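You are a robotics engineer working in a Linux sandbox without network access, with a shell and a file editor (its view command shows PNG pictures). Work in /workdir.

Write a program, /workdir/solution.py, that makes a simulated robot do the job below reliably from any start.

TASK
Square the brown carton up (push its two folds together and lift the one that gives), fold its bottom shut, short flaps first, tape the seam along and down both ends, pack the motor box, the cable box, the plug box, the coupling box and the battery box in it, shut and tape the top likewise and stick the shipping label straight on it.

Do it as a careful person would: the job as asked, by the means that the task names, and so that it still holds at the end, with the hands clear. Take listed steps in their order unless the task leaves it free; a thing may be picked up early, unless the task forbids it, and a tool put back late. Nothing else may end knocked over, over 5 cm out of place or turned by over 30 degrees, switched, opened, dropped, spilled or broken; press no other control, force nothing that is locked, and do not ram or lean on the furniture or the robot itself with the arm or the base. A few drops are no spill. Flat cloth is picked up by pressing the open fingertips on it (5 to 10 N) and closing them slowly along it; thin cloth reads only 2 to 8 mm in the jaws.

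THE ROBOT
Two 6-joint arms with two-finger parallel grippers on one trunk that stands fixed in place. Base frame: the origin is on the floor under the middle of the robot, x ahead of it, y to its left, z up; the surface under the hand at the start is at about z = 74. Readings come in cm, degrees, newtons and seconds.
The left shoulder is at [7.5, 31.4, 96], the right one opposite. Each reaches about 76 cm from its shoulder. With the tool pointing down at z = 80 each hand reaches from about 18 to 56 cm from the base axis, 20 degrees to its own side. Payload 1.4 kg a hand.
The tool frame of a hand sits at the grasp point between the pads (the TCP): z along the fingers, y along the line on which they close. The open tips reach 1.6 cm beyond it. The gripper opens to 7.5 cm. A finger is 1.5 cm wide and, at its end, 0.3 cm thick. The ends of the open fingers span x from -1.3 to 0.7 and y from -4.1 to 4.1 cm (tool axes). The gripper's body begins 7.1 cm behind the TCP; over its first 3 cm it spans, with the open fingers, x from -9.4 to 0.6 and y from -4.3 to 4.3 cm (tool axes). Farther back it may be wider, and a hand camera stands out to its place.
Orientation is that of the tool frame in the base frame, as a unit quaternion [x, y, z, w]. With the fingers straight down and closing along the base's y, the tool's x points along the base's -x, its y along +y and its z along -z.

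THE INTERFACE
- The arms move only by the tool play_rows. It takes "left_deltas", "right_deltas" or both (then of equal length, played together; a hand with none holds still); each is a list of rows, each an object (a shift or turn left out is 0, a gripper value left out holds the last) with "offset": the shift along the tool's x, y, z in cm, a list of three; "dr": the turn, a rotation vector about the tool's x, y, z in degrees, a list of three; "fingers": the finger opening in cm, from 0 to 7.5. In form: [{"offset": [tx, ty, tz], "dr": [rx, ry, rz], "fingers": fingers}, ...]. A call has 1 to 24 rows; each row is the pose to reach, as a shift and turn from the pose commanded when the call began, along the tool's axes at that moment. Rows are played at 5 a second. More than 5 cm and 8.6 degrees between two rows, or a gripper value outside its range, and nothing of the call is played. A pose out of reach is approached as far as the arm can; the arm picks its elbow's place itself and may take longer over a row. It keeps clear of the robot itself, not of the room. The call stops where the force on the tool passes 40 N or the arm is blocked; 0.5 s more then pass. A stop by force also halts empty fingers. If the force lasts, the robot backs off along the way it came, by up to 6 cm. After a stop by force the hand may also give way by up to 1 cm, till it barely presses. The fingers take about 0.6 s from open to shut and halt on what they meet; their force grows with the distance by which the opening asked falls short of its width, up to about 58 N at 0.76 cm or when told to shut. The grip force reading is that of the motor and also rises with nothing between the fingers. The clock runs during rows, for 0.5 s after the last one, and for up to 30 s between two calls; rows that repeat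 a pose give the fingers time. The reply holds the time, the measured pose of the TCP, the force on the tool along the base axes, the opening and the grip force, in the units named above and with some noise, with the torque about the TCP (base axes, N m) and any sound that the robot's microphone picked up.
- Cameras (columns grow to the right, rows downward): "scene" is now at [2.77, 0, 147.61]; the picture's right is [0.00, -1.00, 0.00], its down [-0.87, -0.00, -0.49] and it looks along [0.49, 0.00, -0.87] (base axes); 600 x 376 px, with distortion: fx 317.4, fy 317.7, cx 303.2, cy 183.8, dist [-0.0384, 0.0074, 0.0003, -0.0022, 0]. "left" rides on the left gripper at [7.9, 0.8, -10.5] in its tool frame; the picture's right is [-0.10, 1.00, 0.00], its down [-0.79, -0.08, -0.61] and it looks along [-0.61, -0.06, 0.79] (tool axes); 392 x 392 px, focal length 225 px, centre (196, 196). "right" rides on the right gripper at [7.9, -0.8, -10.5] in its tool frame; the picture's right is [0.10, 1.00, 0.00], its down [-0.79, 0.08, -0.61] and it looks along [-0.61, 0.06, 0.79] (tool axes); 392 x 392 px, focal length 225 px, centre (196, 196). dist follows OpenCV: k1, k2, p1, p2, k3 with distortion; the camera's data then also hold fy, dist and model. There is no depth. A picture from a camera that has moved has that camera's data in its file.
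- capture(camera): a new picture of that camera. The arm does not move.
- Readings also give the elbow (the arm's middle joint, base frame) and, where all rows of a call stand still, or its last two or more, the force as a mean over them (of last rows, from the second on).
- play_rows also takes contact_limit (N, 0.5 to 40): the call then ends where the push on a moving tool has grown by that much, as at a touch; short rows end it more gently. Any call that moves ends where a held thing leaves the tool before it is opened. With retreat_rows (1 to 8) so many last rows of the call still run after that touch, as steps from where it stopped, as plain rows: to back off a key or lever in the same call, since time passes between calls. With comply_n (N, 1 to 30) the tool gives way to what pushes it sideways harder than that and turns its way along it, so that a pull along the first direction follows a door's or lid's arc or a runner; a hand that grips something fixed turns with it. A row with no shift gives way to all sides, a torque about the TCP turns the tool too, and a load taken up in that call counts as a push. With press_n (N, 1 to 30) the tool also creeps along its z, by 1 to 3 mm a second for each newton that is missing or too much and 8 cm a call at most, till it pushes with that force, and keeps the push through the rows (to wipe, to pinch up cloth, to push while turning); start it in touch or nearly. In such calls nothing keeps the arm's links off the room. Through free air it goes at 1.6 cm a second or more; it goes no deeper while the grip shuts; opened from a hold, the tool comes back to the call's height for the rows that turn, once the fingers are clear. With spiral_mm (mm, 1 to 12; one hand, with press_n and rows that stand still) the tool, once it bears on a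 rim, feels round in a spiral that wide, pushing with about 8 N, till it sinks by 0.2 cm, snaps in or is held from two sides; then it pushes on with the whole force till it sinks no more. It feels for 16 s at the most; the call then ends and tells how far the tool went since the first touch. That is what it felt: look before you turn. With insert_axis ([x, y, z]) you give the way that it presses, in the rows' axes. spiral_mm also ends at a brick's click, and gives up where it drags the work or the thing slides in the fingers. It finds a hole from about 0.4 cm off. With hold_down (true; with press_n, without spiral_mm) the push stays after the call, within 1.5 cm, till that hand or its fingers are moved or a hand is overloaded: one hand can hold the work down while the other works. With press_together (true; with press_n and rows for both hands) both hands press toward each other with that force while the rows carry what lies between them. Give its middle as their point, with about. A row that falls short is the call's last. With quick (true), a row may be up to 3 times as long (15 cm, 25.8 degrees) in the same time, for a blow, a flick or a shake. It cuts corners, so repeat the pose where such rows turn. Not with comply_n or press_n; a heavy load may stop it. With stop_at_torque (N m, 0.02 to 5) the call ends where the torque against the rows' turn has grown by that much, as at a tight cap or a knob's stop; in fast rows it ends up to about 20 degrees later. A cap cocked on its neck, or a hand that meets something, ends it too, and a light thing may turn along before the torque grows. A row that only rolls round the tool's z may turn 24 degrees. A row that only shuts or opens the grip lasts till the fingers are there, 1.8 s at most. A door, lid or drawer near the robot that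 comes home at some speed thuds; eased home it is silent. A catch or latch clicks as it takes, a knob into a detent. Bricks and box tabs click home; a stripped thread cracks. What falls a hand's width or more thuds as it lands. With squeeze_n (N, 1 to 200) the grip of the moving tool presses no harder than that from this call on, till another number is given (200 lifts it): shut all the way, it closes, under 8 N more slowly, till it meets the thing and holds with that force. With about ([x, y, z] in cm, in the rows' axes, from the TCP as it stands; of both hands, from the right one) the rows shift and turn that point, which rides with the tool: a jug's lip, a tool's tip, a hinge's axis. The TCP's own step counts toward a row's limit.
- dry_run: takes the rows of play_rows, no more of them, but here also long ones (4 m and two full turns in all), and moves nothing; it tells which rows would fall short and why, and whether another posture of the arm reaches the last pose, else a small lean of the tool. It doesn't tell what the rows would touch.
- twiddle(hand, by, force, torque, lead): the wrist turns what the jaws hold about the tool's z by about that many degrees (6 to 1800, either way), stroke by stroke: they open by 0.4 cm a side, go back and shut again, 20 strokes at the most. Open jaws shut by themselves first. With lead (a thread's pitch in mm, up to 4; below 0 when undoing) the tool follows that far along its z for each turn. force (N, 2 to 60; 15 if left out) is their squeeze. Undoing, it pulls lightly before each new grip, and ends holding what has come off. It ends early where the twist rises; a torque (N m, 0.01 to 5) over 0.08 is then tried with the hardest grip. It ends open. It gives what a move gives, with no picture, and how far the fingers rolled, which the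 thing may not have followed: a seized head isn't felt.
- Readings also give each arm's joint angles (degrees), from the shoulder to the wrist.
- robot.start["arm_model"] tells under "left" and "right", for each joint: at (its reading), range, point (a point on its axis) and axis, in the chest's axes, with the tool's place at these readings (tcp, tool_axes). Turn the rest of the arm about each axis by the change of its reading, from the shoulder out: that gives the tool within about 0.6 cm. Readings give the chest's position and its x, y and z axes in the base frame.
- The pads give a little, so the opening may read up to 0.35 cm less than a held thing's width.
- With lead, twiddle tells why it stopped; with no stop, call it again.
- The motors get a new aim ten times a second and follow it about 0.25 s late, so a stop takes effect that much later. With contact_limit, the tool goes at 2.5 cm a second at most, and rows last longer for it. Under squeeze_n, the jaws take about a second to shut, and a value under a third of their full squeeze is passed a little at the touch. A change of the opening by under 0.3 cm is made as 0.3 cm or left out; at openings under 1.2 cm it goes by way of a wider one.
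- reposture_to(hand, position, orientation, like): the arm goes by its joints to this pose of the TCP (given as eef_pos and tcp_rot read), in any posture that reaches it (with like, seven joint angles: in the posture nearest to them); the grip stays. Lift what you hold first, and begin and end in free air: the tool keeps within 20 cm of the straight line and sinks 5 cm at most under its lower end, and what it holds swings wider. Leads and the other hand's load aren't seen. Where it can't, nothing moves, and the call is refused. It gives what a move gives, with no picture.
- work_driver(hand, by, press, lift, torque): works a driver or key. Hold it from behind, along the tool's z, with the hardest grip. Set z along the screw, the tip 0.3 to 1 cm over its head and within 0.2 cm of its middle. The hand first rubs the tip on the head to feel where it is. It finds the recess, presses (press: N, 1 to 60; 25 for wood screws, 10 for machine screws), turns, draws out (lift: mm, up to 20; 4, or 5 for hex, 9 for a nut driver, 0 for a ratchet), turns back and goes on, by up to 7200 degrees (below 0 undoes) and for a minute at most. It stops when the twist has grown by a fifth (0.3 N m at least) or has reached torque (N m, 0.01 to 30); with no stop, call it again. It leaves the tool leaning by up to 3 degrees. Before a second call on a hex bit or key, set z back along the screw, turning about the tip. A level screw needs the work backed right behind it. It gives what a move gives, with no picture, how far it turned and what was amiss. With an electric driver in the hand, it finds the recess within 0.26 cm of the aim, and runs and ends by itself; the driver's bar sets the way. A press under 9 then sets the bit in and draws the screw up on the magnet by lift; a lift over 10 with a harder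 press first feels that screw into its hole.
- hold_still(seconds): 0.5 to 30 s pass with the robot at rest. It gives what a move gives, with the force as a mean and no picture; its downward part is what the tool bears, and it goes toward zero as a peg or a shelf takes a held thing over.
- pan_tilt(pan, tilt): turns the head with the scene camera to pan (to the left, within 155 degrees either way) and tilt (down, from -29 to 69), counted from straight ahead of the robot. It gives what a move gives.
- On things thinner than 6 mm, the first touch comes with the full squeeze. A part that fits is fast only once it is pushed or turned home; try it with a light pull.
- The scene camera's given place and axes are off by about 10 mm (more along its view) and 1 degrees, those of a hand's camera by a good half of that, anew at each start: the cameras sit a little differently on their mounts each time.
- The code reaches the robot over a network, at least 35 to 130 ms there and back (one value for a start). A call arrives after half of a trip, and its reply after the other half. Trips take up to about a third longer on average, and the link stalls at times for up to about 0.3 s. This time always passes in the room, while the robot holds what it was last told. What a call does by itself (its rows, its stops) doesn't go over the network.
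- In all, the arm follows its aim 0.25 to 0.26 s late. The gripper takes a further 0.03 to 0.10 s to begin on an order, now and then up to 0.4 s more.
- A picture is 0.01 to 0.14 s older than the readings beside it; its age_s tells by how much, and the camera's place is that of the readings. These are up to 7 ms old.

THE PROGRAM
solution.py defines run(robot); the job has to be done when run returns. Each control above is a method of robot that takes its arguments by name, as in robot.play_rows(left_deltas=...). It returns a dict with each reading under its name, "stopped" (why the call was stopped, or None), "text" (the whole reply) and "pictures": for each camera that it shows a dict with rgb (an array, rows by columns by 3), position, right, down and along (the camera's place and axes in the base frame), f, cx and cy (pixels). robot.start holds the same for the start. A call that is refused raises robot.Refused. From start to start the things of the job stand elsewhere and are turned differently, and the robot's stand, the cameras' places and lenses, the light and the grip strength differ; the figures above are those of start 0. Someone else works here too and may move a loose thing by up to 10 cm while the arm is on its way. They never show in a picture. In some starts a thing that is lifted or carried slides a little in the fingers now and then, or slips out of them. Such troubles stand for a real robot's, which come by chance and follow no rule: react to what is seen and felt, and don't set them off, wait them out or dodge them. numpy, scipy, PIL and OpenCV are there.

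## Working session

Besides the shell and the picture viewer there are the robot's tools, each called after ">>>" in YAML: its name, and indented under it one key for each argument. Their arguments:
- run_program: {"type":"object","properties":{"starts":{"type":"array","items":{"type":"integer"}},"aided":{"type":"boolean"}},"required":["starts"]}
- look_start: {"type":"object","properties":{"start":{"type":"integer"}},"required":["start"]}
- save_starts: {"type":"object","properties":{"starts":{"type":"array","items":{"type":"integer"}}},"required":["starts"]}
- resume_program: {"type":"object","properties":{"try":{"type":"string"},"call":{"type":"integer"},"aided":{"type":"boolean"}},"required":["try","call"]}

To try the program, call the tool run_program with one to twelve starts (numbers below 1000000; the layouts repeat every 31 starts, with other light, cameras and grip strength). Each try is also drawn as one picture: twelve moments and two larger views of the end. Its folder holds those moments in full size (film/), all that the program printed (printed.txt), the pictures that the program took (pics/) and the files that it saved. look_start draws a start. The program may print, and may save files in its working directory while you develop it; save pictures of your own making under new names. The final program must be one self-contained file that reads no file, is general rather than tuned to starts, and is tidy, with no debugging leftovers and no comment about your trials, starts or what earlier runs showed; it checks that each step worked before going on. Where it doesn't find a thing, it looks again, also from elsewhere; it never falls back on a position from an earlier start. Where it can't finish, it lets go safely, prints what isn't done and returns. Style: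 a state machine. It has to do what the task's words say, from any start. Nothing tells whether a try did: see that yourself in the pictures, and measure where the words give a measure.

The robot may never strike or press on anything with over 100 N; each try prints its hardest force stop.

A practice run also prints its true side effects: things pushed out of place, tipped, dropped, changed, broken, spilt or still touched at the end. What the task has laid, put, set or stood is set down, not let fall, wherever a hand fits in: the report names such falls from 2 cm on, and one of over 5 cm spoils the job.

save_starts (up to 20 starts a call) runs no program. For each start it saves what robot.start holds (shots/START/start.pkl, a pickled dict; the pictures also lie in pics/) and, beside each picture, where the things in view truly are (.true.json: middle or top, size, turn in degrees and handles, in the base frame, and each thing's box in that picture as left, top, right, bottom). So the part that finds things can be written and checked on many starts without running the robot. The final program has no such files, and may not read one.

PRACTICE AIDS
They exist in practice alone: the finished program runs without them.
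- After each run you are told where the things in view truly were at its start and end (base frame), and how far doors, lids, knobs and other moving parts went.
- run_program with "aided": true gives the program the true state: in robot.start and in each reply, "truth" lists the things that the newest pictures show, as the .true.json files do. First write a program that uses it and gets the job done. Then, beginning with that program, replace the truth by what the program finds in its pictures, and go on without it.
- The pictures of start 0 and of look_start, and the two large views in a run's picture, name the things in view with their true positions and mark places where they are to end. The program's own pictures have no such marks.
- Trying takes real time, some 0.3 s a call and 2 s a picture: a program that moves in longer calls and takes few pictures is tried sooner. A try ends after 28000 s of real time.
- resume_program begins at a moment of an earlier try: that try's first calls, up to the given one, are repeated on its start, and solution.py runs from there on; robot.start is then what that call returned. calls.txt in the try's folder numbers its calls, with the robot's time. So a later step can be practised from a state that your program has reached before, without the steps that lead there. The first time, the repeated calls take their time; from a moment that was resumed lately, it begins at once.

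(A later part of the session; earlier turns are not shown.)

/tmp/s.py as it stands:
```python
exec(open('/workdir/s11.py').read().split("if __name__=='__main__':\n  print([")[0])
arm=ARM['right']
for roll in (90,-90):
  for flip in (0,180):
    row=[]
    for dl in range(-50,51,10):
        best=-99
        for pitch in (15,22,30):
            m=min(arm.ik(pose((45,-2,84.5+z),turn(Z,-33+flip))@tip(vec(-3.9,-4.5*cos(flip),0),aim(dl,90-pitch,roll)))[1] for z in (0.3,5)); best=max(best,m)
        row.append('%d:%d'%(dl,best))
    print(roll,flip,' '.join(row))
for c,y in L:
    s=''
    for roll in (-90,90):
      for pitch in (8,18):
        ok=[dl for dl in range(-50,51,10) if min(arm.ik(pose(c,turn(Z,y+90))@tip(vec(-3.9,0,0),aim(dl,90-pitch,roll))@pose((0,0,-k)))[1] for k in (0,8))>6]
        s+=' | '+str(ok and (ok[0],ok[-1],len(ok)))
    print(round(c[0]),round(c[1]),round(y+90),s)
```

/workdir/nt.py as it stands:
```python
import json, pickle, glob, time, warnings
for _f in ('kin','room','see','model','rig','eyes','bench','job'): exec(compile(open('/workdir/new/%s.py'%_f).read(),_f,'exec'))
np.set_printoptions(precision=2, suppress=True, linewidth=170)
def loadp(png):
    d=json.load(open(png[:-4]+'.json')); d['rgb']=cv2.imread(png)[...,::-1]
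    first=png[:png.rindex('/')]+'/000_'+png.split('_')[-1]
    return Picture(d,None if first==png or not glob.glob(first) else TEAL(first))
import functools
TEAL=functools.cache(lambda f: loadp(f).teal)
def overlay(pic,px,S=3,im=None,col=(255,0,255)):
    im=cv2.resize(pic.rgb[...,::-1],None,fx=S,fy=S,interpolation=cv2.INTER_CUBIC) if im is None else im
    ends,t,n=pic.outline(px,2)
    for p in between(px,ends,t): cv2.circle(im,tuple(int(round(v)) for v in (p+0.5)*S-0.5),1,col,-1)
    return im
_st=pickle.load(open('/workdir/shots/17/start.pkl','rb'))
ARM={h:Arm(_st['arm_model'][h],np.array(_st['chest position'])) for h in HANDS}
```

```bash
cd /workdir; cat new/rig.py new/bench.py
```

```text
class Rig:
    """The robot's arms, driven by true poses in the base frame.

    The joints are soft, so each command leads its goal by what friction, the load and the wanted push will take."""
    STIFFNESS = np.radians([80, 80, 80, 10, 10, 10])
    FRICTION, DRAG = vec(0.47, 0.33, 0.42, 0.9, 0.9, 0.9), vec(0.14, 0.14, 0.15, 0.6, 0.6, 0.6)
    SAG = vec(0, 0.08, 0.3, 0, 0, 0)
    FLEX, PLAY = vec(0, 0.08, 0.1, 0.35, 0.35, 0.3), vec(0.15, 0.1, 0.03, 0.08, 0.12, 0.05)
    MOST_GIVE = 9.0
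    ZEROED = vec(0, 17, 80, 82, 90, 0)
    PARKED = vec(-50, 0, 110, 60, 90, 0)

    def __init__(self, robot):
        self.robot = robot
        chest = np.array(robot.start["chest position"], float)
        self.ideal, self.arm = ({h: Arm(robot.start["arm_model"][h], chest) for h in HANDS} for _ in range(2))
        self.room = Room(self.arm)
        self.bias, self.slack, self.trim = ({h: np.zeros(6) for h in HANDS} for _ in range(3))
        self.push = {h: NONE for h in HANDS}
        self.point = {h: TIP for h in HANDS}
        self.load = {h: (0.0, NONE) for h in HANDS}
        self.motors, self.angles, self.now, self.opening = {}, {}, {}, {}
        self.read(robot.start)
        self.goal, self.sent = dict(self.angles), dict(self.motors)
        self.unsure = set(HANDS)

    def read(self, reply):
        for h in HANDS:
            if h + "_joint angles" in reply:
                self.motors[h] = np.array(reply[h + "_joint angles"], float)[Arm.USED] + self.bias[h]
                self.angles[h] = self.motors[h] + self.give(h, self.motors[h])
                self.now[h] = self.arm[h].fk(self.angles[h])
                self.opening[h] = reply[h + "_opening"]
        return reply

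    def shift(self, hand, bias):
        """Where the arm's foot lies for these errors of its joints, given that the tool is read right in the posture of its zeroing."""
        return (self.ideal[hand].fk(self.ZEROED) - self.ideal[hand].fk(self.ZEROED + bias))[:3, 3]

    def correct(self, hand, bias, shift):
        """From now on take the joints to lie this far from their readings, and the arm's foot this far from its model's."""
        arm, change = self.arm[hand], bias - self.bias[hand]
        arm.lo, arm.hi, arm.base = arm.lo + change, arm.hi + change, self.ideal[hand].base + shift
        for angles in (self.bias, self.motors, self.angles, self.goal, self.sent):
            angles[hand] = angles[hand] + change
        self.now[hand] = arm.fk(self.angles[hand])

    def aimed(self, hand):
        return self.arm[hand].fk(self.goal[hand])

    def lag(self, hand):
        """How far the hand's working point is from its goal."""
        return apply(self.now[hand], self.point[hand]) - apply(self.aimed(hand), self.point[hand])

    def carry(self, hand, balls=(), weight=0.0, centre=NONE, point=TIP):
        """Take note of what the hand holds, in the tool's axes; by default, nothing."""
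        self.room.held[hand] = np.reshape(balls, (-1, 4))
        self.load[hand], self.point[hand] = (weight, centre), point

    def burden(self, hand, q):
        """The joint torques that bear the load."""
        arm, (weight, centre) = self.arm[hand], self.load[hand]
        return arm.torques(q, apply(arm.fk(q), centre), weight * Z)

    def weight(self, hand, q):
        """The joint torques that bear the arm itself and the load."""
        arm = self.arm[hand]
        own = arm.torques(q, apply(arm.fk(q), (-2, 0, -11)), 7.5 * Z) + arm.torques(q, arm.joints(q)[1:3].mean(0), 18 * Z) * (0, 1, 1, 0, 0, 0)
        return own + self.burden(hand, q)

    def give(self, hand, q):
        """How far the links lie from the motors' angles: they bend under the weight and trail by their play."""
        return -self.FLEX * self.weight(hand, q) - self.PLAY * self.slack[hand]

    def lead(self, hand, q, push):
        """The joint command that holds the arm at q while it pushes with this force, or with as much as the joints are let to give."""
        arm = self.arm[hand]
        torque = arm.torques(q, apply(arm.fk(q), self.point[hand]), push)
        torque /= max(1, np.abs(torque / self.STIFFNESS).max() / self.MOST_GIVE)
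        friction = (self.FRICTION + self.DRAG * np.abs(torque + self.weight(hand, q))) * self.slack[hand]
        ahead = (torque + self.burden(hand, q)) / self.STIFFNESS + friction - self.SAG - self.give(hand, q) + self.trim[hand]
        q = np.clip(q + ahead, arm.lo + 0.5, arm.hi - 0.5)
        straight = max(0, 4 - arm.bend + self.bias[hand][2] - q[2])
        return q + straight * vec(0, -0.5, 1, -0.5, 0, 0)

    def play(self, commands, fingers=None, **options):
        """Send joint commands as rows, with rows put between where a step is too long."""
        def told(h, q):
            return self.ideal[h].fk(q - self.bias[h])
        rows = {h: [self.sent[h]] for h in commands}
        for ends in zip(*commands.values()):
            steps = [gap(told(h, rows[h][-1]), told(h, q)) for h, q in zip(commands, ends)]
            n = max(1, math.ceil(max(max(d / 4.6, a / 8.0) for d, a in steps)))
            for h, q in zip(commands, ends):
                rows[h] += list(np.linspace(rows[h][-1], q, n + 1)[1:])
        for i in range(1, len(next(iter(rows.values()))), 24):
            deltas = {}
            for h, path in rows.items():
                steps = [inv(told(h, self.sent[h])) @ told(h, q) for q in path[i:i + 24]]
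                grip = {"fingers": float(min(fingers[h], 7.5))} if fingers and h in fingers else {}
                deltas[h + "_deltas"] = [dict(grip, offset=D[:3, 3].tolist(), dr=rotvec(D[:3, :3]).tolist()) for D in steps]
            try:
                reply = self.read(self.robot.play_rows(**deltas, **options))
                why = reply["stopped"] or next(("%s: %s" % item for item in reply.items() if "out of reach" in item[0]), None)
            except self.robot.Refused as refusal:
                why = str(refusal)
            for h, path in rows.items():
                self.sent[h] = path[i:i + 24][-1]
                if why:
                    self.sent[h], self.goal[h] = self.motors[h], self.angles[h]
                    self.slack[h], self.trim[h], self.push[h] = np.zeros(6), np.zeros(6), NONE
                    self.unsure.add(h)
            if why:
                raise Trouble("a move was cut short (%s)" % why)

    def run(self, angles, pushes=None, fingers=None, **options):
        """Lead the arms through these joint angles, one row each."""
        commands = {h: [] for h in angles}
        for h, path in angles.items():
            for i, q in enumerate(path):
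                self.slack[h] = np.clip(self.slack[h] + (q - self.goal[h]) / 0.25, -1, 1)
                self.trim[h] = self.trim[h] * np.exp(-np.abs(q - self.goal[h]) / 3)
                self.goal[h], self.push[h] = q, pushes[h][i] if pushes else NONE
                commands[h].append(self.lead(h, q, self.push[h]))
        self.play(commands, fingers, **options)

    def solve(self, hand, T):
        q, margin = self.arm[hand].ik(T)
        if margin < -4:
            raise Trouble("the %s hand cannot reach %s" % (hand, T[:3, 3].round()))
        return q

    def follow(self, paths, step=1.5, deg=5.0, push=None, fingers=None, **options):
        """Go straight through way poses, the hands in time with each other. push gives a force for all poses or for each."""
        angles, pushes = {h: [] for h in paths}, {h: [] for h in paths}
        last = {h: (self.aimed(h), self.push[h]) for h in paths}
        for i in range(len(next(iter(paths.values())))):
            ends = {h: (paths[h][i], np.broadcast_to(push[h], (len(paths[h]), 3))[i] if push else NONE) for h in paths}
            sizes = [(*gap(last[h][0], ends[h][0]), np.linalg.norm(ends[h][1] - last[h][1])) for h in paths]
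            n = max(1, math.ceil(max(max(d / step, a / deg, f / 3) for d, a, f in sizes) - 1e-6))
            for h, t in itertools.product(paths, np.arange(1, n + 1) / n):
                angles[h].append(self.solve(h, blend(last[h][0], ends[h][0], t)))
                pushes[h].append(last[h][1] * (1 - t) + ends[h][1] * t)
            last = ends
        self.run(angles, pushes, fingers, **options)

    def press(self, forces):
        """Change the push of the hands where they are."""
        self.follow({h: [self.aimed(h)] for h in forces}, push=forces)

    def gauge(self, hand, opening, skip=(), alone=True):
        other = OTHER[hand]
        return self.room.gauge(hand, opening, None if alone else self.room.balls(other, self.goal[other], self.opening[other]), skip)

    def rate(self, hand, poses, opening=0.0, skip=()):
        """How well the arm can take these poses: 24 when far from its joints' limits and 2 cm clear of things, below 0 if it cannot."""
        Q = []
        margin = 20
        for T in poses:
            q, spare = self.arm[hand].ik(T)
            Q.append(q)
            margin = min(margin, spare)
            if margin < 0:
                return margin - 100
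        gaps = self.gauge(hand, opening, skip)(np.array(Q))
        clear = 10 * min(gaps[:, 2:].min(), gaps[..., 1:].min(), 2)
        return min(margin, clear) * (1 + max(margin, clear) / 100)

    def travel(self, goals, fingers=None):
        """Bring the hands to these poses or joint angles by clear ways, together where they keep apart."""
        goals = {h: g if g.ndim == 1 else self.solve(h, g) for h, g in goals.items()}
        rows = {}
        for h, q in goals.items():
            gaps = self.gauge(h, max(self.opening[h], (fingers or {}).get(h, 0)), alone=len(goals) == 2)
            rows[h] = self.pace(h, self.room.way(h, self.goal[h], q, gaps))
        if len(rows) == 2:
            n = max(len(r) for r in rows.values())
            rows = {h: np.vstack([r] + [r[-1]] * (n - len(r))) for h, r in rows.items()}
            apart = self.apart(rows["left"], rows["right"])
            if apart.min() < min(4, apart[0] - 0.5, apart[-1] - 0.5):
                for h in HANDS if self.apart(rows["left"][0], goals["right"]).min() < 4 else HANDS[::-1]:
                    self.travel({h: goals[h]}, fingers)
                return
        self.run(rows, fingers=fingers)

    def apart(self, left, right, opening=7.5):
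        """The gap between the arms, for each pair of their sets of angles."""
        left, right = np.broadcast_arrays(left, right)
        return self.room.gauge("left", opening, self.room.balls("right", right, opening))(left)[..., -1].min(1)

    def pace(self, hand, corners):
        """Rows along a way that start and stop gently."""
        Q = np.vstack([corners[0]] + [self.room.line(a, b, 1.0)[1:] for a, b in zip(corners, corners[1:])])
        _, tcp, R = self.arm[hand].frames(Q)
        turned = np.degrees(Rot.from_matrix(R[:-1].transpose(0, 2, 1) @ R[1:]).magnitude())
        along = np.append(0, np.cumsum(np.maximum(np.linalg.norm(np.diff(tcp, axis=0), axis=1) / 3.8, turned / 6.5) + 1e-6))
        n = math.ceil(along[-1]) + 2
        speed = np.minimum(np.minimum(np.arange(n) + 1, n - np.arange(n)) / 3, 1)
        return np.column_stack([np.interp(np.cumsum(speed) / speed.sum() * along[-1], along, q) for q in Q.T])

    def settle(self, *hands):
        """In free air, take out what is left between the goal and the pose reached."""
        for _ in range(3):
            commands = {}
            for h in (h for h in hands if np.linalg.norm(self.lag(h)) > 0.2):
                error = self.goal[h] - self.angles[h]
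                behind, past = error * self.slack[h] >= 0, (error * self.slack[h] < 0) & (np.abs(error) > 0.3)
                self.trim[h] = self.trim[h] + np.where(behind | past, error, 0) * 0.8
                self.slack[h] = np.where(past, -np.sign(self.slack[h]), self.slack[h])
                commands[h] = [self.lead(h, self.goal[h], self.push[h])] * 2
            if commands:
                self.play(commands)

    def reach(self, goals, fingers=None):
        self.travel(goals, fingers)
        self.settle(*goals)

    def grip(self, hand, opening, rows=3, **options):
        """The arm is told to move by a hair: told to stand still as it lets go, the robot would drop the command's lead."""
        self.play({hand: [self.sent[hand] + 0.02] * rows}, {hand: opening}, **options)

    def wait(self, seconds):
        self.read(self.robot.hold_still(seconds=seconds))

    def park(self, *hands):
        """Put the arms aside, out of the head's view. There a command that has got out of step is set anew."""
        goals = {h: self.PARKED for h in hands or HANDS if np.abs(self.goal[h] - self.PARKED).max() > 1}
        if goals:
            self.travel(goals)
        for h in self.unsure.intersection(hands or HANDS):
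            q = self.sent[h] - self.bias[h]
            T = self.ideal[h].fk(q)
            self.read(self.robot.reposture_to(hand=h, position=T[:3, 3].tolist(), orientation=Rot.from_matrix(T[:3, :3]).as_quat().tolist(),
                                              like=np.insert(q, 2, 0).tolist()))
            self.unsure.remove(h)

    def back_off(self, hand):
        """Stop pushing and move up and away from whatever the hand is near."""
        gaps = self.gauge(hand, self.opening[hand], alone=False)
        self.goal[hand] = self.angles[hand]
        steps = [2 * unit(d) for d in itertools.product((-1, 0, 1), (-1, 0, 1), (0, 1)) if any(d)]
        path = [self.now[hand]]
        for _ in range(10):
            poses = [pose(step) @ path[-1] for step in steps]
            Q, margins = zip(*(self.arm[hand].ik(T) for T in poses))
            crowding = np.maximum(3 - gaps(np.array(Q)), 0).max(1).sum(1)
            best = int(np.argmin(crowding - 0.3 * np.array(steps)[:, 2] + 100 * (np.array(margins) < 0)))
            if margins[best] < 0 or not crowding.any():
                break
            path.append(poses[best])
            if not crowding[best]:
                break
        self.follow({hand: path})


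class Bench:
    """Keeps track of the things on the table, picks them up and sets them down."""
    LOOKOUTS = {"left": ((35, 35), (55, 35), (60, 12), (30, 12)), "right": ((38, -38), (62, -35), (50, -12))}

    def __init__(self, robot):
        self.rig = Rig(robot)
        self.eyes = Eyes(self.rig)
        self.room = self.rig.room
        self.place, self.seen = {}, []
        self.hold = None
        self.stance, self.carton = "lying", None

    def blocks(self, name, T):
        return [block(T, self.eyes.size[name])] if name in BOXES else gun_blocks(T) if name == "gun" else feeder_blocks(T)

    def note(self, name, T):
        self.place[name] = T
        self.room.things[name] = self.blocks(name, T)

    def shape(self, values):
        return lying_blocks(values) if self.stance == "lying" else standing_blocks(values, self.stance)

    def note_carton(self, values, stance=None):
        self.stance, self.carton = stance or self.stance, vec(*values)
        self.room.things["carton"] = self.shape(self.carton)

    def note_flaps(self, **angles):
        self.note_carton([*self.carton[:4]] + [angles.get(flap, now) for flap, now in zip(FLAPS, self.carton[4:])])

    def frame(self):
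        return lying(*self.carton) if self.stance == "lying" else standing(self.carton, self.stance)

    def spot(self, pic, name, anywhere=True):
        """Look for a thing in the picture, first where it was, and note it if it is there."""
        if name == "carton":
            spread = (3, 3, 8, 20) if self.stance == "lying" else (3, 3, 8, 2) + (8,) * 4
            values = self.eyes.carton(pic, self.shape, self.carton, spread, anywhere)
            if values is not None:
                self.note_carton(values)
            return values is not None
        T = self.eyes.thing(pic, name, self.place[name]) if name in self.place else None
        if T is None and anywhere:
            T = self.eyes.thing(pic, name, taken=self.room.blocks(("table", "trunk", "unknown", name)))
        if T is not None:
            self.note(name, T)
        return T is not None

    def look(self, *names):
        """Look over the table with the arms aside. What the head misses of the things named, a hand looks for."""
        self.rig.park()
        pic = self.eyes.capture("scene")
        self.seen = [name for name in dict.fromkeys(("carton", *names, *self.place)) if self.spot(pic, name)]
        for name in (name for name in names if name not in self.seen):
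            hand = "right" if name in ("gun", "label") else "left"
            last = self.frame() if name == "carton" else self.place.get(name)
            targets = ([] if last is None else [last[:2, 3]]) + list(self.LOOKOUTS[hand])
            views = (pic for p in targets for pic in self.eyes.views(hand, vec(*p, TABLE + 3), 2))
            if not any(self.spot(pic, name) for pic in views):
                raise Trouble("the %s is not to be seen" % name)
        return self.frame()

    def approach(self, goals, fingers):
        """Bring the hands near the carton, and see that it is still where it was."""
        before = self.carton
        self.rig.reach(goals, fingers)
        if not self.spot(self.eyes.capture("scene"), "carton", False) or gap(flat(*before[:3]), flat(*self.carton[:3]))[0] > 1:
            raise Trouble("the carton is no longer where it was")
        self.note_carton(before)

    def confirm(self, hand, name):
        """The pose of a thing as a hand sees it from near by; it must still be about where it was."""
        before = self.place[name]
        if not self.spot(self.eyes.capture(hand), name) or np.any(np.array(gap(before, self.place[name])) > (2, 15)):
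            raise Trouble("the %s is no longer where it was" % name)
        return self.place[name]

    def pick(self, hand, name, grip, width, squeeze, way=None):
        """Grip a thing after a close look. grip is the tool's pose in the thing's frame, way the shift from which it comes in."""
        rig = self.rig
        way = -7 * grip[:3, 2] if way is None else way
        opening = min(width + 3.3, 7.5) if width else 5.5
        rig.reach({hand: self.place[name] @ pose(way) @ grip}, {hand: opening})
        T = self.confirm(hand, name)
        rig.follow({hand: [T @ pose(0.55 * way) @ grip]})
        rig.settle(hand)
        rig.follow({hand: [T @ grip]}, step=1)
        rig.grip(hand, 0, 6, squeeze_n=squeeze)
        if abs(rig.opening[hand] + 0.1 - width) > 0.55:
            rig.grip(hand, opening)
            rig.follow({hand: [T @ pose(way) @ grip]})
            raise Trouble("the fingers have missed the %s" % name)
        if width:
            del self.room.things[name]
            self.carry(hand, name, grip, self.place.pop(name))
            rig.follow({hand: [up(T @ grip, 0.8), up(T @ pose(0.3 * way) @ grip, 3)]}, step=1)

    def carry(self, hand, name, grip, source):
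        self.hold = (hand, name, grip, source)
        balls, centre, point = (GUN_BALLS, 2.5 * X, ROLLER) if name == "gun" else (box_balls(self.eyes.size[name]), NONE, NONE)
        B = inv(grip)
        self.rig.carry(hand, placed(B, balls), WEIGHT[name], apply(B, centre), apply(B, point))

    def regauge(self, most):
        """See how the thing sits in the fingers now, and give that grip. It may have moved by most (cm, degrees)."""
        hand, name, grip, source = self.hold
        seen = self.eyes.held(hand, name, grip)
        if seen is not None:
            self.carry(hand, name, seen, source)
            if np.any(np.array(gap(grip, seen)) > most):
                raise Trouble("the %s has slid in the fingers" % name)
        return self.hold[2]

    def lower(self, T):
        """Set the held thing down at T, from just above, and open the fingers a little."""
        rig = self.rig
        hand, name, grip, _ = self.hold
        rig.follow({hand: [up(T @ grip, 1.2)]}, step=1)
        rig.settle(hand)
        rig.follow({hand: [T @ grip]}, step=0.4)
        rig.carry(hand)
        rig.press({hand: -Z})
        self.hold = None
        rig.grip(hand, rig.opening[hand] + 0.9)

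    def put(self, T):
        """Set the held thing down on the table."""
        rig = self.rig
        hand, name, grip, _ = self.hold
        rig.travel({hand: up(T @ pose(-2 * grip[:3, 2]) @ grip, 3)})
        self.lower(T)
        self.note(name, T)
        rig.grip(hand, rig.opening[hand] + 1.5, 2)
        rig.follow({hand: [back(T @ grip, 6)]})

    def let_go(self):
        """After trouble: set down what is held, back off and put the arms aside."""
        rig = self.rig
        if self.hold:
            hand, name, _, source = self.hold
            if rig.opening[hand] > 1:
                rig.back_off(hand)
                self.put(source)
            self.hold = None
            self.note(name, source)
        for h in HANDS:
            rig.carry(h)
            rig.grip(h, max(rig.opening[h], 1.5), 2)
            rig.back_off(h)
        rig.park()
```

```bash
cd /workdir; cat new/dev.py; cat dry.py; cat dr.sh lg.sh
```

```text
# ---- development only ----
import pickle, glob, io, time, traceback
np.set_printoptions(precision=1, suppress=True, linewidth=170)
import builtins
def print(*a, **k):
    s = ' '.join(str(x) for x in a)
    with open('log.txt', 'a') as f: f.write(s + '\n')
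    if s[0] == '[': builtins.print(s.split(' cpu')[0].replace(' t=', '/')[1:].replace('] ', ' '), end='; ')
    elif s[0] != ' ' or '!!' in s: builtins.print(s)
class Proxy:
    def __init__(s, robot):
        s._r, s.n, s.t, s.truth, s.last = robot, 0, robot.start.get('time_s', 0), {}, robot.start
    def __getattr__(s, k):
        f = getattr(s._r, k)
        if k in ('start', 'Refused'): return f
        def call(**a):
            try: r = f(**a)
            except s._r.Refused as e:
                print('   !! after call', s.n, k, 'refused:', str(e)[:200]); raise
            s.n += 1
            s.t = r.get('time_s', s.t)
            if 'left_force' in r: s.last = r
            if r.get('pictures'): s.truth = {t['name']: t for t in r.get('truth') or []}
            if r.get('stopped'): print('   !! call', s.n, 'stopped:', r['stopped'])
            if any('out of reach' in k for k in r): print('   !! call', s.n, 'short', {h: (vec(*r[h + '_joint angles']).round(), vec(*r[h + '_eef_pos'])) for h in HANDS if h + '_deltas' in a})
            h = str(r.get('heard', ''))
            if h.replace('rip', '').replace('snap', '').strip(', '): print('   !! call', s.n, 'heard', h[:80])
            return r
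        return call
class Pick(pickle.Pickler):
    def persistent_id(s, o):
        if isinstance(o, Proxy): return 'robot'
        if isinstance(o, type) and o.__name__ in ('Job', 'Bench', 'Rig', 'Room', 'Eyes', 'Arm'): return o.__name__
def dump(job):
    b = io.BytesIO(); Pick(b, 4).dump(job); return b.getvalue()
def undump(data, robot):
    class U(pickle.Unpickler):
        def persistent_load(s, k): return robot if k == 'robot' else globals()[k]
    return U(io.BytesIO(data)).load()
def key(r): return np.array([r['time_s'] / 3, *r['left_joint angles'], *r['right_joint angles']])
def checkpoint(job, tag):
    job.rig.wait(0.5); r = job.rig.robot
    with open('log3.pkl', 'ab') as f: pickle.dump((key(r.last), r.n, dump(job)), f)
    print('[%d t=%.0f] %s' % (r.n, r.t, tag), flush=True)
def restore(robot):
    best = (0.25, None)
    for p in sorted(glob.glob('/workdir/runs/*/log3.pkl'))[::-1][:40]:
        with open(p, 'rb') as f:
            while True:
                try: k, n, data = pickle.load(f)
                except EOFError: break
                d = np.abs(k - key(robot.start)).max()
                if d < best[0] - 1e-9: best = (d, n, data)
    robot.n = best[1]
    with open('log3.pkl', 'ab') as f: pickle.dump((key(robot.start), *best[1:]), f)
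    return undump(best[2], robot)
def true_carton(T):
    th = 90; B = 'brown carton '
    for s in ('left', 'right', 'back'):
        if B + s + ' wall' in T: th = T[B + s + ' wall']['now']; th = 180 - th if s == 'back' else th
    d, n = vec(-cos(th), sin(th), 0), vec(sin(th), cos(th), 0)
    a, b = [], []
    for s, w in {'front': -8.5 * d - 0.15 * Y, 'back': 8.5 * d + 0.15 * Y, 'left': 12 * X + 0.17 * n, 'right': -12 * X - 0.17 * n}.items():
        k = B + s + ' wall' if s != 'front' else B[:-1]
        if k in T: a.append(w); b.append(T[k]['centre'])
        for e, sg in (('top', 1), ('bottom', -1)):
            k = B + s + ' ' + e + ' flap'
            if k in T: a.append(w + Z * sg * (4.7 if s in ('left', 'right') else 5.1)); b.append(T[k]['pivot'])
    a, b = np.array(a), np.array(b, float)
    if len(a) < 3 or np.linalg.svd(a - a.mean(0))[1][1] < 1: return None, th
    R = Rot.align_vectors(b - b.mean(0), a - a.mean(0))[0].as_matrix()
    return pose(b.mean(0) - R @ a.mean(0), R), th
def diff(b, name):
    T = b.rig.robot.truth
    if name == 'carton':
        F, th = true_carton(T); C = b.frame(); s = 'carton %s' % b.carton.round(0).astype(int)
        if F is not None: s += ' e%s %.0f tilt%.0f th%.0f' % (C[:3, 3] - F[:3, 3], wrap(bearing(C[:3, 0]) - bearing(F[:3, 0]), 180), np.degrees(np.arccos(np.abs(F[2, :3]).max().clip(0, 1))), th)
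        return s + ' ' + ' '.join('%s%.0f' % (''.join(w[0] for w in n.split()[2:4]), t['now']) for n, t in sorted(T.items()) if n.endswith('flap') and abs(t['now']) > 4)
    t = T.get({'gun': 'red tape gun', 'label': 'shipping label'}.get(name, name + ' box')); P = b.place[name]
    s = '%s(%.0f %.0f %.0f)' % (name[:4], *P[:2, 3], bearing(P[:3, 0]))
    return s + ('e(%.1f %.1f %.1f %.0f)' % (*(P[:3, 3] - t['centre']), wrap(bearing(P[:3, 0]) - t['yaw'], 90)) if t else '')
SCORES = []; _match = match
def match(*a):
    r = _match(*a); SCORES.append(r[0]); return r
_spot = Bench.spot
def spot(b, pic, name, anywhere=True):
    ok = _spot(b, pic, name, anywhere); hand = pic.hand is not None
    s = (diff(b, name) if ok else name + ' UNSEEN') + ' q%.2f' % max(SCORES or [0]); SCORES.clear()
    last = globals().setdefault('LAST', {})
    now = (ok, hand, (b.carton[:3] if name == 'carton' else b.place[name][:2, 3]) if ok else 0)
    if name not in last or last[name][:2] != now[:2] or np.abs(last[name][2] - now[2]).max() > 0.5 or name == 'carton' and anywhere:
        print('   %d%s %s' % (b.rig.robot.n, 'H' if hand else 's', s))
    last[name] = now
    with open('sights.pkl', 'ab') as f: pickle.dump((b.rig.robot.n, name, ok, pic.T, b.stance, b.carton, dict(b.place)), f)
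    return ok
Bench.spot = spot
_held = Eyes.held
def held(e, hand, name, grip):
    g = _held(e, hand, name, grip)
    print('   %d held' % e.rig.robot.n, name, '-' if g is None else '%s %s' % ((inv(g) @ grip)[:3, 3], rotvec((inv(g) @ grip)[:3, :3])), 'q%.2f' % max(SCORES)); SCORES.clear()
    return g
Eyes.held = held
def show(g, tag='', hands=HANDS):
    print('   %d' % g.robot.n, tag, ' | '.join('%s %s lag%s F%s' % (h[0], apply(g.now[h], g.point[h]), g.lag(h), vec(*g.robot.last[h + '_force']).round()) for h in hands))
def run(robot):
    robot = Proxy(robot)
    job = restore(robot) if robot.t > 0 else Job(robot)
    globals().get('patch', lambda job: None)(job)
    step = Job.step
    class Stop(Exception): pass
    def stepped(job):
        checkpoint(job, job.state + ' cpu%.0f' % time.process_time())
        if job.state == STOP or sum(int(v) for v in job.failures.values()) >= before + MAXFAIL: raise Stop
        step(job)
    before = sum(int(v) for v in job.failures.values())
    Job.step = stepped
    try: job.run()
    except Stop: pass
_play = Rig.play
def play(g, commands, fingers=None, **o):
    _play(g, commands, fingers, **o)
    with open('moves.pkl', 'ab') as f:
        for h, c in commands.items(): pickle.dump(dict(n=g.robot.n, h=h, rows=np.array(c), motors=g.motors[h], goal=g.goal[h], angles=g.angles[h], slack=g.slack[h], trim=g.trim[h], push=g.push[h], load=g.load[h][0], lag=g.lag(h), F=g.robot.last[h + '_force']), f)
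Rig.play = play
_taped = Eyes.taped
def taped(e, pic, points, across):
    blue = sample(pic.tint[..., 1], pic.project(points[:, None] + np.outer((-5.5, 5.5, -1.2, 0, 1.2), across)))
    print('   %d taped' % e.rig.robot.n, (100 * (blue[:, :2].min(1) - blue[:, 2:].min(1))).round())
    return _taped(e, pic, points, across)
Eyes.taped = taped
"""kinematic dry run of the whole job on known layouts: python3 dry.py [layouts]"""
from nt import *
import sys
LAY=pickle.load(open('layouts.pkl','rb'))
class Robot:
    class Refused(Exception): pass
    def __init__(s,n): s.start=pickle.load(open(f'shots/{n}/start.pkl','rb')); s.t=0
LOG={}
def play(g,commands,fingers=None,**o):
    n=len(next(iter(commands.values()))); g.robot.t+=0.2*n+0.7*math.ceil(n/24)
    for h in commands:
        g.sent[h]=commands[h][-1]; g.angles[h]=g.goal[h]; g.now[h]=g.arm[h].fk(g.goal[h])
        if fingers and h in fingers: g.opening[h]=fingers[h] if fingers[h] or 'squeeze_n' not in o else g.width
    g.motors=dict(g.sent)
_run=Rig.run
Rig.lag=lambda g,h: NONE
def run_(g,angles,*a,**k):
    for h,Q in angles.items():
        m=min(g.arm[h].ik(g.arm[h].fk(q))[1] for q in Q); LOG['m']=min(LOG.get('m',99),m)
        d=g.gauge(h,0,('carton','table','label')+tuple(BOXES)+('gun',))(np.array(Q)).min(); LOG['c']=min(LOG.get('c',99),d)
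    QL,QR=(np.array(angles[h]) if h in angles else g.goal[h][None] for h in HANDS); LOG['a']=min(LOG.get('a',99),g.apart(QL,QR,0).min())
    return _run(g,angles,*a,**k)
Rig.run=run_; Rig.play=play; Rig.wait=lambda g,s: setattr(g.robot,'t',g.robot.t+s)
_park=Rig.park
def park(g,*h): g.unsure=set(); _park(g,*h)
Rig.park=park
_pick=Bench.pick
def pick(b,hand,name,grip,width,*a): b.rig.width=width or 0.0; LOG['x']=LOG.get('x','')+name[:3]+' '; _pick(b,hand,name,grip,width,*a); b.rig.width=0.3
Bench.pick=pick
_di=Job.draw_in
def di(j,name,path,goal):
    LOG['x']=LOG.get('x','')+'hook-%s(%d) '%(name[:3],2*len(path)-8); _di(j,name,path,goal)
Job.draw_in=di
Eyes.capture=lambda e,n: None; Eyes.held=lambda e,h,n,g: g
Eyes.carton=lambda e,pic,shape,guess,*a: guess
exec(__import__('textwrap').dedent(open('new/job.py').read().split('    def tape(self):')[1].split('    def check_tape')[0].join(('    def tape(self):',''))).replace('< 0.6 for','< 0.9 for')); Job.tape=tape; Job.check_tape=lambda j: None
def main(n):
    L=LAY[n]; Eyes.calibrate=lambda e: vec(*L['carton'],2)
    def sur(e,pic):
        e.table=np.float32([(min(20,L['carton'][0]-12),-60),(99,-60),(99,58),(min(20,L['carton'][0]-12),58)]).reshape(-1,1,2); return [block(pose((max(v[0] for k,v in L.items() if 'box' in k)+21,10,89)),(24,45,30))]
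    Eyes.surroundings=sur
    def thing(e,pic,name,near=None,taken=()):
        if near is not None: return near
        if name=='gun': return flat(*L.get('red tape gun',(L['carton'][0],L['carton'][1]-42,10)),GUN_HEIGHT)
        if name=='label': x,y,a=L.get('shipping label',(70,-35,-90)); return flat(x,y,a+90,LABEL_HEIGHT)
        x,y,a=L[name+' box']; s=e.size[name]; return box_pose((x,y,a+90*(s[0]<s[1])),s)
    Eyes.thing=thing
    r=Robot(n); j=Job(r); j.rig.width=0.3; out=''; t0=time.time(); seq=[]
    while j.state!='done' and not ('-c' in sys.argv and j.state=='square'):
        st=j.state
        if not seq or seq[-1][0]!=st: LOG.clear(); seq.append([st,None])
        try: j.state=getattr(j,st)()
        except Trouble as e: out+=' FAIL %s: %s'%(st,e); seq[-1][1]=dict(LOG); break
        seq[-1][1]=dict(LOG)
        if j.failures[st]>=5: out+=' LOOP '+st; break
    bad=' '.join('%s(m%.0f c%.1f a%.1f)'%(s,l.get('m',99),l.get('c',99),l.get('a',99)) for s,l in seq if l.get('m',99)<3 or l.get('c',99)<-3 or l.get('a',99)<0 or '-v' in sys.argv)
    print(n,'%.0fs cpu %.0f'%(r.t,time.time()-t0),bad,'|',' / '.join(l.get('x','') for s,l in seq if s in('clear','pack')),out,flush=True)
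if __name__=='__main__':
    for n in [int(a) for a in sys.argv[1:] if a[0]!='-'] or range(20): main(n)
#!/bin/bash
# dr.sh "layouts" flags
L=($1); A=(); B=(); for i in "${!L[@]}"; do if ((i%2)); then B+=(${L[$i]}); else A+=(${L[$i]}); fi; done
OMP_NUM_THREADS=1 python3 dry.py ${A[@]} $2 > /tmp/dry0.txt 2>&1 & OMP_NUM_THREADS=1 python3 dry.py ${B[@]} $2 > /tmp/dry1.txt 2>&1; wait
cat /tmp/dry0.txt /tmp/dry1.txt | (grep -q Traceback /tmp/dry[01].txt && tail -20 || sort -n) | cut -c1-220
#!/bin/bash
# lg.sh RUN [from-pattern]
grep -v "^   [0-9]*s \(moto\|cabl\|plug\|coup\|batt\|labe\|gun\)" runs/$1*/log.txt | sed -n "/${2:-.}/,\$p" | cut -c1-${3:-190}
```

```bash
cd /workdir; cat a3.py; cat new/eyes.py; cat new/model.py; cat ed.py
```

```text
from nt import *
from types import SimpleNamespace as NS
rig=Rig(NS(start=pickle.load(open('shots/34/start.pkl','rb'))))
grip=Job.TAPING_GRIP; B=inv(grip); rig.carry('right',placed(B,GUN_BALLS),4.5,apply(B,2.5*X),apply(B,ROLLER))
far=[(17,-4,92,0,0),(13.5,-5.3,92,-7,0),(13.4,1.2,93,-1,.7),(2,1.15,100,-1,-8)]
mid=[(-4,1.15,120,-1,-8),(-7,1.15,134,-1,-8),(-10.5,1.15,148,-1,-7)]
near=[(-10.5,1.15,148,-1,-7),(-11.5,1.15,150,-1,-6),(-13,.8,150,-2,-3),(-13.7,-1.2,150,.5,-1),(-13.5,-5.1,150,8,-.7),(-16,-5,148,0,0)]
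def score(home,stance,lefts):
    top=up(standing(home,stance),LID)
    def Rq(keys):
        out=[];m=99
        for x,z,p,a,b in keys:
            R=np.column_stack([vec(-cos(p),0,-sin(p)),vec(sin(p),0,-cos(p)),-Y]); q,mm=rig.arm['right'].ik(top@pose(vec(x,0,z)-R@ROLLER,R)@grip); m=min(m,mm)
            out+=[q,rig.lead('right',q,top[:3,:3]@vec(a,0,b))]
        return np.array(out),m
    F,m1=Rq(far); N,m2=Rq(near); M,m3=Rq(mid+[(-23,-4,120,0,0)])
    room=rig.gauge('right',2)(np.vstack([F,N,M]))[:,:,1:].min((0,1))
    def left(x,y,hd,lean,Q,op):
        q,m=rig.arm['left'].ik(top@tip((x,y,0),aim(hd,lean))); L=rig.lead('left',q,-14*Z)
        return min(rig.apart(L[None],Q,op).min(),rig.apart(q[None],Q,op).min(),m/5)
    a=left(-7,0,0,35,F,7.5); b=max((left(*l,N,0),l) for l in lefts)
    return 'm%d room%s far%.1f near%.1f %s'%(min(m1,m2,m3),room.round(1),a,b[0],b[1])
lefts=[(x,y,h,l) for x in (1,3) for y in (1,3) for h in (-45,-57,-65) for l in (55,62)]
for home in [(43,0,-33),(43,-2,-33),(43,-4,-33),(43,-6,-33),(43,0,-25),(43,-2,-27),(44,-3,-30),(43,-3,-40),(45,-5,-33)]:
    print(home,' | '.join(score(home,s,lefts) for s in ('bottom up','upright')))


class Eyes:
    """Finds the things of the job by laying their outlines on the edges in pictures."""
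    CARD = "brown tape"
    HEAD_TILT = 58
    SLANT = 0.65  # the flat carton seems to slope away by so many degrees, its near edges being in shade

    def __init__(self, rig):
        self.rig = rig
        pics = {name: Picture(pic) for name, pic in rig.robot.start["pictures"].items()}
        self.teal = {name: pic.teal for name, pic in pics.items()}
        self.seat = {h: inv(rig.ideal[h].fk(rig.motors[h])) @ pics[h].T for h in HANDS}
        self.mount = {name: np.eye(4) for name in ("scene",) + HANDS}
        self.size = {name: size for name, (size, _) in BOXES.items()}
        self.table = None

    def capture(self, name):
        """A picture with its camera's true pose; one from a hand also holds the joints' readings."""
        rig = self.rig
        pic = Picture(rig.robot.capture(camera=name)["pictures"][name], self.teal[name])
        if name in HANDS:
            q = rig.ideal[name].ik(pic.T @ inv(self.seat[name]))[0]
            pic.readings = q + rig.give(name, q)
            pic.hand = rig.arm[name].fk(pic.readings + rig.bias[name])
            pic.T = pic.hand @ self.seat[name]
        pic.T = pic.T @ self.mount[name]
        return pic

    def viewpoints(self, hand, target, count, face):
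        """Joint angles, as unlike as may be, at which the hand's camera looks past the fingers at a target that faces this way."""
        rig = self.rig
        Q = rig.room.random.uniform((-60, -35, 30, -30, 35, -100), (55, 60, 150, 80, 135, 100), (120000, 6))
        _, tcp, R = rig.arm[hand].frames(Q)
        line = target - tcp - R @ self.seat[hand][:3, 3]
        way = np.linalg.norm(line, axis=1)
        ahead = R @ self.seat[hand][:3, :3] @ unit((0, -0.3, 1))
        Q = Q[((ahead * line).sum(1) > cos(13) * way) & (way > 27) & (way < 46) & (line @ face < -(0.45 + 0.15 * face[2]) * way)]
        Q = Q[rig.gauge(hand, 7.5, alone=False)(Q).min((1, 2)) > 3] if len(Q) else Q
        if not len(Q):
            return []
        chosen = [Q[np.argmin(np.abs(Q - np.median(Q, 0)).sum(1))]]
        while len(chosen) < count:
            chosen.append(Q[np.argmax(np.linalg.norm((Q[:, None] - chosen) * Room.WEIGHT ** 0.5, axis=2).min(1))])
        return chosen

    def views(self, hand, target, count, face=Z):
        """Pictures of the target from the hand's camera, each from elsewhere."""
        rig = self.rig
        ahead = self.viewpoints(hand, target, count, face)
        while ahead:
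            rig.travel({hand: ahead.pop(int(np.argmin([np.abs(q - rig.goal[hand]).sum() for q in ahead])))}, {hand: 7.5})
            rig.wait(0.5)
            yield self.capture(hand)

    def calibrate(self):
        """Measure how the cameras sit and how far the joints lie from their readings, on views of the flat carton. Gives its values."""
        rig = self.rig
        self.mount["scene"] = np.eye(4)
        rig.read(rig.robot.pan_tilt(pan=0, tilt=self.HEAD_TILT))
        rig.wait(0.5)
        before = self.capture("scene")
        place = self.flat_carton(before)
        if place is None:
            raise Trouble("the flat carton is not to be seen")
        pics = []
        for h in HANDS:
            pics += [(h, pic) for pic in self.views(h, vec(*place[:2], TABLE), 7)]
            rig.park(h)
        after = self.capture("scene")
        again = self.flat_carton(after)
        if again is None or np.abs(again - place).max() > 0.5:
            raise Trouble("the carton was moved while it was measured")
        return self.reconcile(place, after, pics)

    def reconcile(self, place, scene, pics):
        """Fit the carton's place and slant, the head camera's error, and each arm's joint errors, foot and camera mount."""
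        rig = self.rig

        def arms(x):
            return {h: (v[:6], rig.shift(h, v[:6]) + v[6:9], nudge(v[9:])) for h, v in zip(HANDS, x[12:].reshape(2, 15))}

        def draw(x):
            points = apply(pose((*x[:2], TABLE)) @ nudge(vec(0, 0, *x[3:6], 0)) @ pose((0, 0, -TABLE)), corners(lying_blocks((0, 0, x[2], 2))))
            errors, px = arms(x), [scene.project(points, scene.T @ nudge(x[6:12]))]
            for h, pic in pics:
                bias, shift, mount = errors[h]
                px.append(pic.project(points, pose(shift) @ rig.ideal[h].fk(pic.readings + bias) @ self.seat[h] @ mount))
            return px
        sights = [(pic, "brown", "table") for pic in [scene] + [pic for _, pic in pics]]
        arm = (0.5, 0.4, 0.6, 2.2, 1.6, 1.7, 0.15, 0.1, 0.1, 0.35, 0.35, 0.7, 0.35, 0.35, 0.45)
        x, misfits = fit(draw, sights, (*place[:3], 0, 0, self.SLANT, *np.zeros(36)), (4, 4, 3, 0.1, 0.2, 0.2, 0.6, 0.6, 1.7, 0.6, 0.6, 0.7) + arm * 2,
                         (40, 40, 30, 20, 12, 8, 5, 4, 3, 3), 3)
        if np.mean([len(m) > 50 and np.median(np.abs(m)) < 1.5 for m in misfits]) < 0.7:
            raise Trouble("the views of the carton do not agree")
        self.mount["scene"] = nudge(x[6:12])
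        for h, (bias, shift, self.mount[h]) in arms(x).items():
            rig.correct(h, bias, shift)
        return vec(*x[:3], 2)

    def flat_carton(self, pic):
        """Place, yaw and corner angle of the flat carton, in a picture whose camera is known only roughly."""
        for px in pic.patches("brown", 2000):
            (x, y), sides, angle = cv2.minAreaRect(pic.on_level(px, TABLE + 0.8)[:, :2].astype(np.float32))
            if 35 < max(sides) < 48 and 22 < min(sides) < 33:
                yaw = wrap(angle + 90 * (sides[0] > sides[1]), 180)
                return vec(x - 8.5 * sin(yaw), y + 8.5 * cos(yaw), yaw, 2)
        return None

    def surroundings(self, pic):
        """Note the table's outline, and give blocks for the white board that stands at its back."""
        self.table = cv2.convexHull(pic.on_level(pic.patches("table")[0], TABLE)[:, :2].astype(np.float32))
        for px in pic.patches("white", 2500):
            p = pic.on_level(px, TABLE)
            foot = p[p[:, 0] < np.percentile(p[:, 0], 1) + 8]
            if foot[:, 0].min() > 55:
                x, (low, high) = np.percentile(foot[:, 0], 3), np.percentile(foot[:, 1], (0, 100))
                return [block(pose((x + 12, (low + high) / 2, TABLE + 15)), (24, high - low, 30))]
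        return []

    def inside_table(self, p):
        return cv2.pointPolygonTest(self.table, (float(p[0]), float(p[1])), True)

    def middles(self, pic, colours, height, areas, taken=(), glare=""):
        """Where on the table the patches of these colours lie whose size, in square cm, is in the given range; not in the blocks taken.

        glare names colours that part of a patch may show instead."""
        for px in pic.patches(colours + glare):
            p = pic.on_level(px.mean(0), height)
            area = len(px) * (apply(inv(pic.T), p)[2] / pic.f[0]) ** 2
            if areas[0] < area < areas[1] and sample(pic.mask(colours), px).sum() > 6:
                if self.inside_table(p) > -2 and not (taken and distances(p, taken).min() < 1):
                    yield tuple((2 * p[:2]).round() / 2)

    def carton(self, pic, shape, guess, spread, anywhere):
        """The values of the carton's shape near the guess or, failing that, anywhere its colour is."""
        sight, reaches = (pic, self.CARD, "table white"), (20, 14, 9, 6, 4, 3, 2, 2)
        score, values = match(sight, shape, [guess], spread, reaches)
        if score < 0.6 and anywhere:
            middle = corners(shape(guess)).mean((0, 1))
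            guesses = [vec(*(guess[:2] + p - middle[:2]), guess[2] + yaw, *guess[3:])
                       for p in self.middles(pic, self.CARD, middle[2], (200, 2000)) for yaw in (0, -25, 25, -50, 50)]
            score, values = match(sight, shape, [guess] + guesses, spread, reaches)
        return values if score > 0.45 else None

    def thing(self, pic, name, near=None, taken=()):
        """The pose of a box, the gun or the label: about the pose near, or else anywhere but in the blocks taken."""
        guesses = None if near is None else [(*near[:2, 3], bearing(near[:3, 0]))]
        if name in BOXES:
            return self.box(pic, name, guesses, taken)
        return self.gun(pic, guesses) if name == "gun" else self.label(pic, guesses, taken)

    def level(self, sight, shape, height, guesses, spread, reaches):
        """How well a thing that lies level at this height fits, and its pose. Seen from a hand, the height may be a little off."""
        spread = (*spread, 0.01 if sight[0].hand is None else 0.3)
        score, values = match(sight, lambda v: shape(flat(*v)), [(*guess, height) for guess in guesses], spread, reaches)
        return (score, flat(*values)) if score and abs(values[3] - height) < 1.5 else (0, None)

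    def box(self, pic, name, guesses, taken):
        """Glare may make a box look grey or brown. One that has fallen may lie on another side; then its size is noted anew."""
        size, colour = self.size[name], BOXES[name][1]
        sights = (pic, colour + " grey", "table brown"), (pic, colour + " grey brown tape", "table")

        def laid(size, *search):
            return max(((*self.level(sight, lambda T: [block(T, size)], TABLE + size[2] / 2, *search), size) for sight in sights), key=first)
        if guesses:
            score, T, _ = laid(size, guesses, (1, 1, 8), (14, 9, 6, 4, 3, 2))
            return T if score > 0.55 else None
        areas = size[0] * size[1] * vec(0.25, 3)
        middles = {p for glare in ("", " grey brown") for p in self.middles(pic, colour, TABLE + 0.7 * size[2], areas, taken, glare)}
        search = [(*p, yaw) for p in middles for yaw in range(0, 180, 30)], (2, 2, 25), (6, 5, 4, 3, 2, 2)
        best = laid(size, *search)
        if best[0] < 0.7:
            sides = [s for s in itertools.permutations(size) if s[2] < 7.5 and (s[0] > s[1]) == (size[0] > size[1])]
            best = max((laid(s, *search) for s in sides), key=lambda found: found[0] + 0.12 * (found[2] == size))
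        if best[0] < 0.55:
            return None
        self.size[name] = best[2]
        return best[1]

    def gun(self, pic, guesses):
        if not guesses:
            middles = np.array(list(self.middles(pic, "red", GUN_HEIGHT + 2, (8, 70))))
            pairs = [(hub, bearing(hub - handle) - bearing(HUB - HANDLE)) for hub, handle in itertools.permutations(middles, 2)
                     if 9 < np.linalg.norm(hub - handle) < 16]
            guesses = [(*(hub - (turn(Z, yaw) @ HUB)[:2]), yaw) for hub, yaw in pairs]
        sight = (pic, "red", "table tape brown orange")
        score, values = match(sight, lambda v: red_parts(flat(*v, GUN_HEIGHT)), guesses, (1.5, 1.5, 6), (14, 9, 6, 4, 3, 2))
        return flat(*values, GUN_HEIGHT) if score > 0.5 else None

    def label(self, pic, guesses, taken):
        guesses = guesses or [(*p, yaw) for p in self.middles(pic, "paper", LABEL_HEIGHT, (35, 130), taken) for yaw in (0, -30, 30, -60, 60)]
        score, T = self.level((pic, "paper", "not paper"), lambda T: [block(T, LABEL)], LABEL_HEIGHT, guesses, (2, 2, 20), (8, 6, 4, 3, 2, 2))
        return T if score > 0.5 else None

    def taped(self, pic, points, across):
        """Whether there is tape at all of these points: it shows less blue than the card on either side of it."""
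        blue = sample(pic.tint[..., 1], pic.project(points[:, None] + np.outer((-5.5, 5.5, -1.2, 0, 1.2), across)))
        return (blue[:, :2].min(1) - blue[:, 2:].min(1)).min() > 0.12

    def held(self, hand, name, grip):
        """The tool's pose in the frame of the box or gun that it holds, which may have slid or turned between the pads."""
        pic = self.capture(hand)
        sight = (pic, "orange tape yellow", "not orange tape yellow red") if name == "gun" else (pic, BOXES[name][1] + " white", "table brown")

        def shape(values):
            T = pic.hand @ nudge(values) @ inv(grip)
            return disc(T @ pose(HUB), 5.33, 4.8) if name == "gun" else [block(T, self.size[name])]
        guesses = [(0, 0, 0, 0, angle, 0) for angle in (0, -8, 8)]
        score, values = match(sight, shape, guesses, (0.6, 0.15, 0.4, 0.7, 5, 0.7), (30, 20, 12, 8, 5, 3, 3))
        return grip @ inv(nudge(values)) if score > 0.35 else None


# The carton's frame lies at its middle, with x along the long walls. Flaps are listed in the order of FLAPS.
FLAPS = {"right": (-Y, 8.7, 5.05), "far": (X, 12.17, 4.65), "left": (Y, 8.7, 5.05), "near": (-X, 12.17, 4.65)}
OPEN, SHUT = (0, 0, 0, 0), (90, 90, 90, 90)
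MIDDLE = {"bottom up": TABLE + 13.55, "upright": TABLE + 5.25}
LID, FLOOR = 5.27, -4.45

# Size (along the fingers, across them, height) and colour, in the order of packing.
BOXES = {"motor": ((12.5, 5.2, 4.3), "white"), "cable": ((11.0, 5.5, 3.6), "orange tape"), "plug": ((7.0, 4.8, 3.2), "green"),
         "coupling": ((4.2, 5.2, 4.0), "blue"), "battery": ((3.4, 6.0, 2.6), "yellow")}
WEIGHT = {"motor": 4.6, "cable": 1.8, "plug": 0.85, "coupling": 0.75, "battery": 0.35, "gun": 4.5}

# The gun's frame: x from the handle to the nose, z along the roll's axle, which stands upright on the table.
GUN_HEIGHT = TABLE + 2.9
HUB, HANDLE, ROLLER = vec(3.62, 1.15, 0), vec(-8.72, -1.44, 0), vec(13.9, -4.65, 0)
GUN_BALLS = np.array([(*HUB, 6.0), (9.5, -2.5, 0, 3.2), (13.5, -4.2, 0, 3.2)] + [(x, -1.44, 0, 1.8) for x in (-4, -7.5, -11, -14)])

# The label's frame: x along it, away from the end that sticks out of the feeder.
LABEL, LABEL_HEIGHT = (11.4, 7.6, 0.02), TABLE + 7.5


def carton_blocks(C, corner, upper, lower):
    """The carton's walls and flaps. corner is the angle between two walls; a flap's angle is 90 when it is shut."""
    d, n = vec(-cos(corner), sin(corner), 0), vec(sin(corner), cos(corner), 0)
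    walls = ((-8.5 * d - 0.2 * Y, -Y, 24.0), (12 * X + 0.17 * n, n, 17.0), (8.5 * d + 0.2 * Y, Y, 24.0), (-12 * X - 0.17 * n, -n, 17.0))
    blocks = []
    for (middle, out, width), (_, _, hinge), angles in zip(walls, FLAPS.values(), zip(upper, lower)):
        along = vec(-out[1], out[0], 0)
        blocks.append(block(C @ pose(middle, np.array([out, along, Z]).T), (0.38, width, 2 * hinge)))
        for end, angle in zip((Z, -Z), angles):
            run, face = end * cos(angle) - out * sin(angle), out * cos(angle) + end * sin(angle)
            blocks.append(block(C @ pose(middle + end * hinge + 4.25 * run, np.array([face, along, run]).T), (0.38, width - 0.6, 8.5)))
    return blocks


def lying(x, y, yaw, corner):
    """The frame of a carton that lies on a long wall, whose middle is at x, y; its top points along yaw."""
    return flat(x, y, yaw) @ pose((0, -8.5 * cos(corner), 0.39 + 8.5 * sin(corner)), np.column_stack([Y, Z, X]))


def lying_blocks(values):
    return carton_blocks(lying(*values), values[3], OPEN, OPEN)


def standing(values, stance):
    return flat(*values[:3], MIDDLE[stance])


def standing_blocks(values, stance):
    """values: the carton's place and yaw, its corner angle and the angles of its upper flaps."""
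    return carton_blocks(standing(values, stance), values[3], values[4:], OPEN if stance == "bottom up" else SHUT)


def box_balls(size):
    a, b, h = vec(*size) / 2 - 1
    return np.array([(x, y, z, 1.3) for x in np.linspace(-a, a, 2 + int(a)) for y in (-b, b) for z in (-h, h)])


def box_pose(values, size):
    return flat(*values[:3], TABLE + size[2] / 2)


def gun_blocks(G):
    return [block(G @ pose(HUB), (10.8, 10.8, 5.8)), block(G @ pose(HANDLE), (12.6, 2.2, 3)), block(G @ pose((12, -3, 0)), (6.5, 5.5, 5.8))]


def disc(T, radius, height):
    """A disc, made of strips."""
    return [block(T @ flat(0, 0, angle, 0), (2 * radius * cos(5), 2 * radius * sin(5), height)) for angle in range(0, 180, 10)]


def red_parts(G):
    """The gun's handle and the face of its hub."""
    return [block(G @ pose(HANDLE), (12.4, 2.05, 2.6))] + disc(G @ pose(HUB + 2.45 * Z), 3.56, 0.1)


def feeder_blocks(L):
    return [block(L @ pose((2.7, 0, -3.8)), (11, 11.5, 7.5))]
def sub(f,a,b):
    f='/workdir/new/%s.py'%f; s=open(f).read(); assert s.count(a)==1,(f,a,s.count(a)); open(f,'w').write(s.replace(a,b))
def cut(f,a,b,new):
    f='/workdir/new/%s.py'%f; s=open(f).read(); assert s.count(a)==1,(f,a,s.count(a)); i=s.index(a); j=s.index(b,i+1) if b else len(s); open(f,'w').write(s[:i]+new+s[j:])
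```

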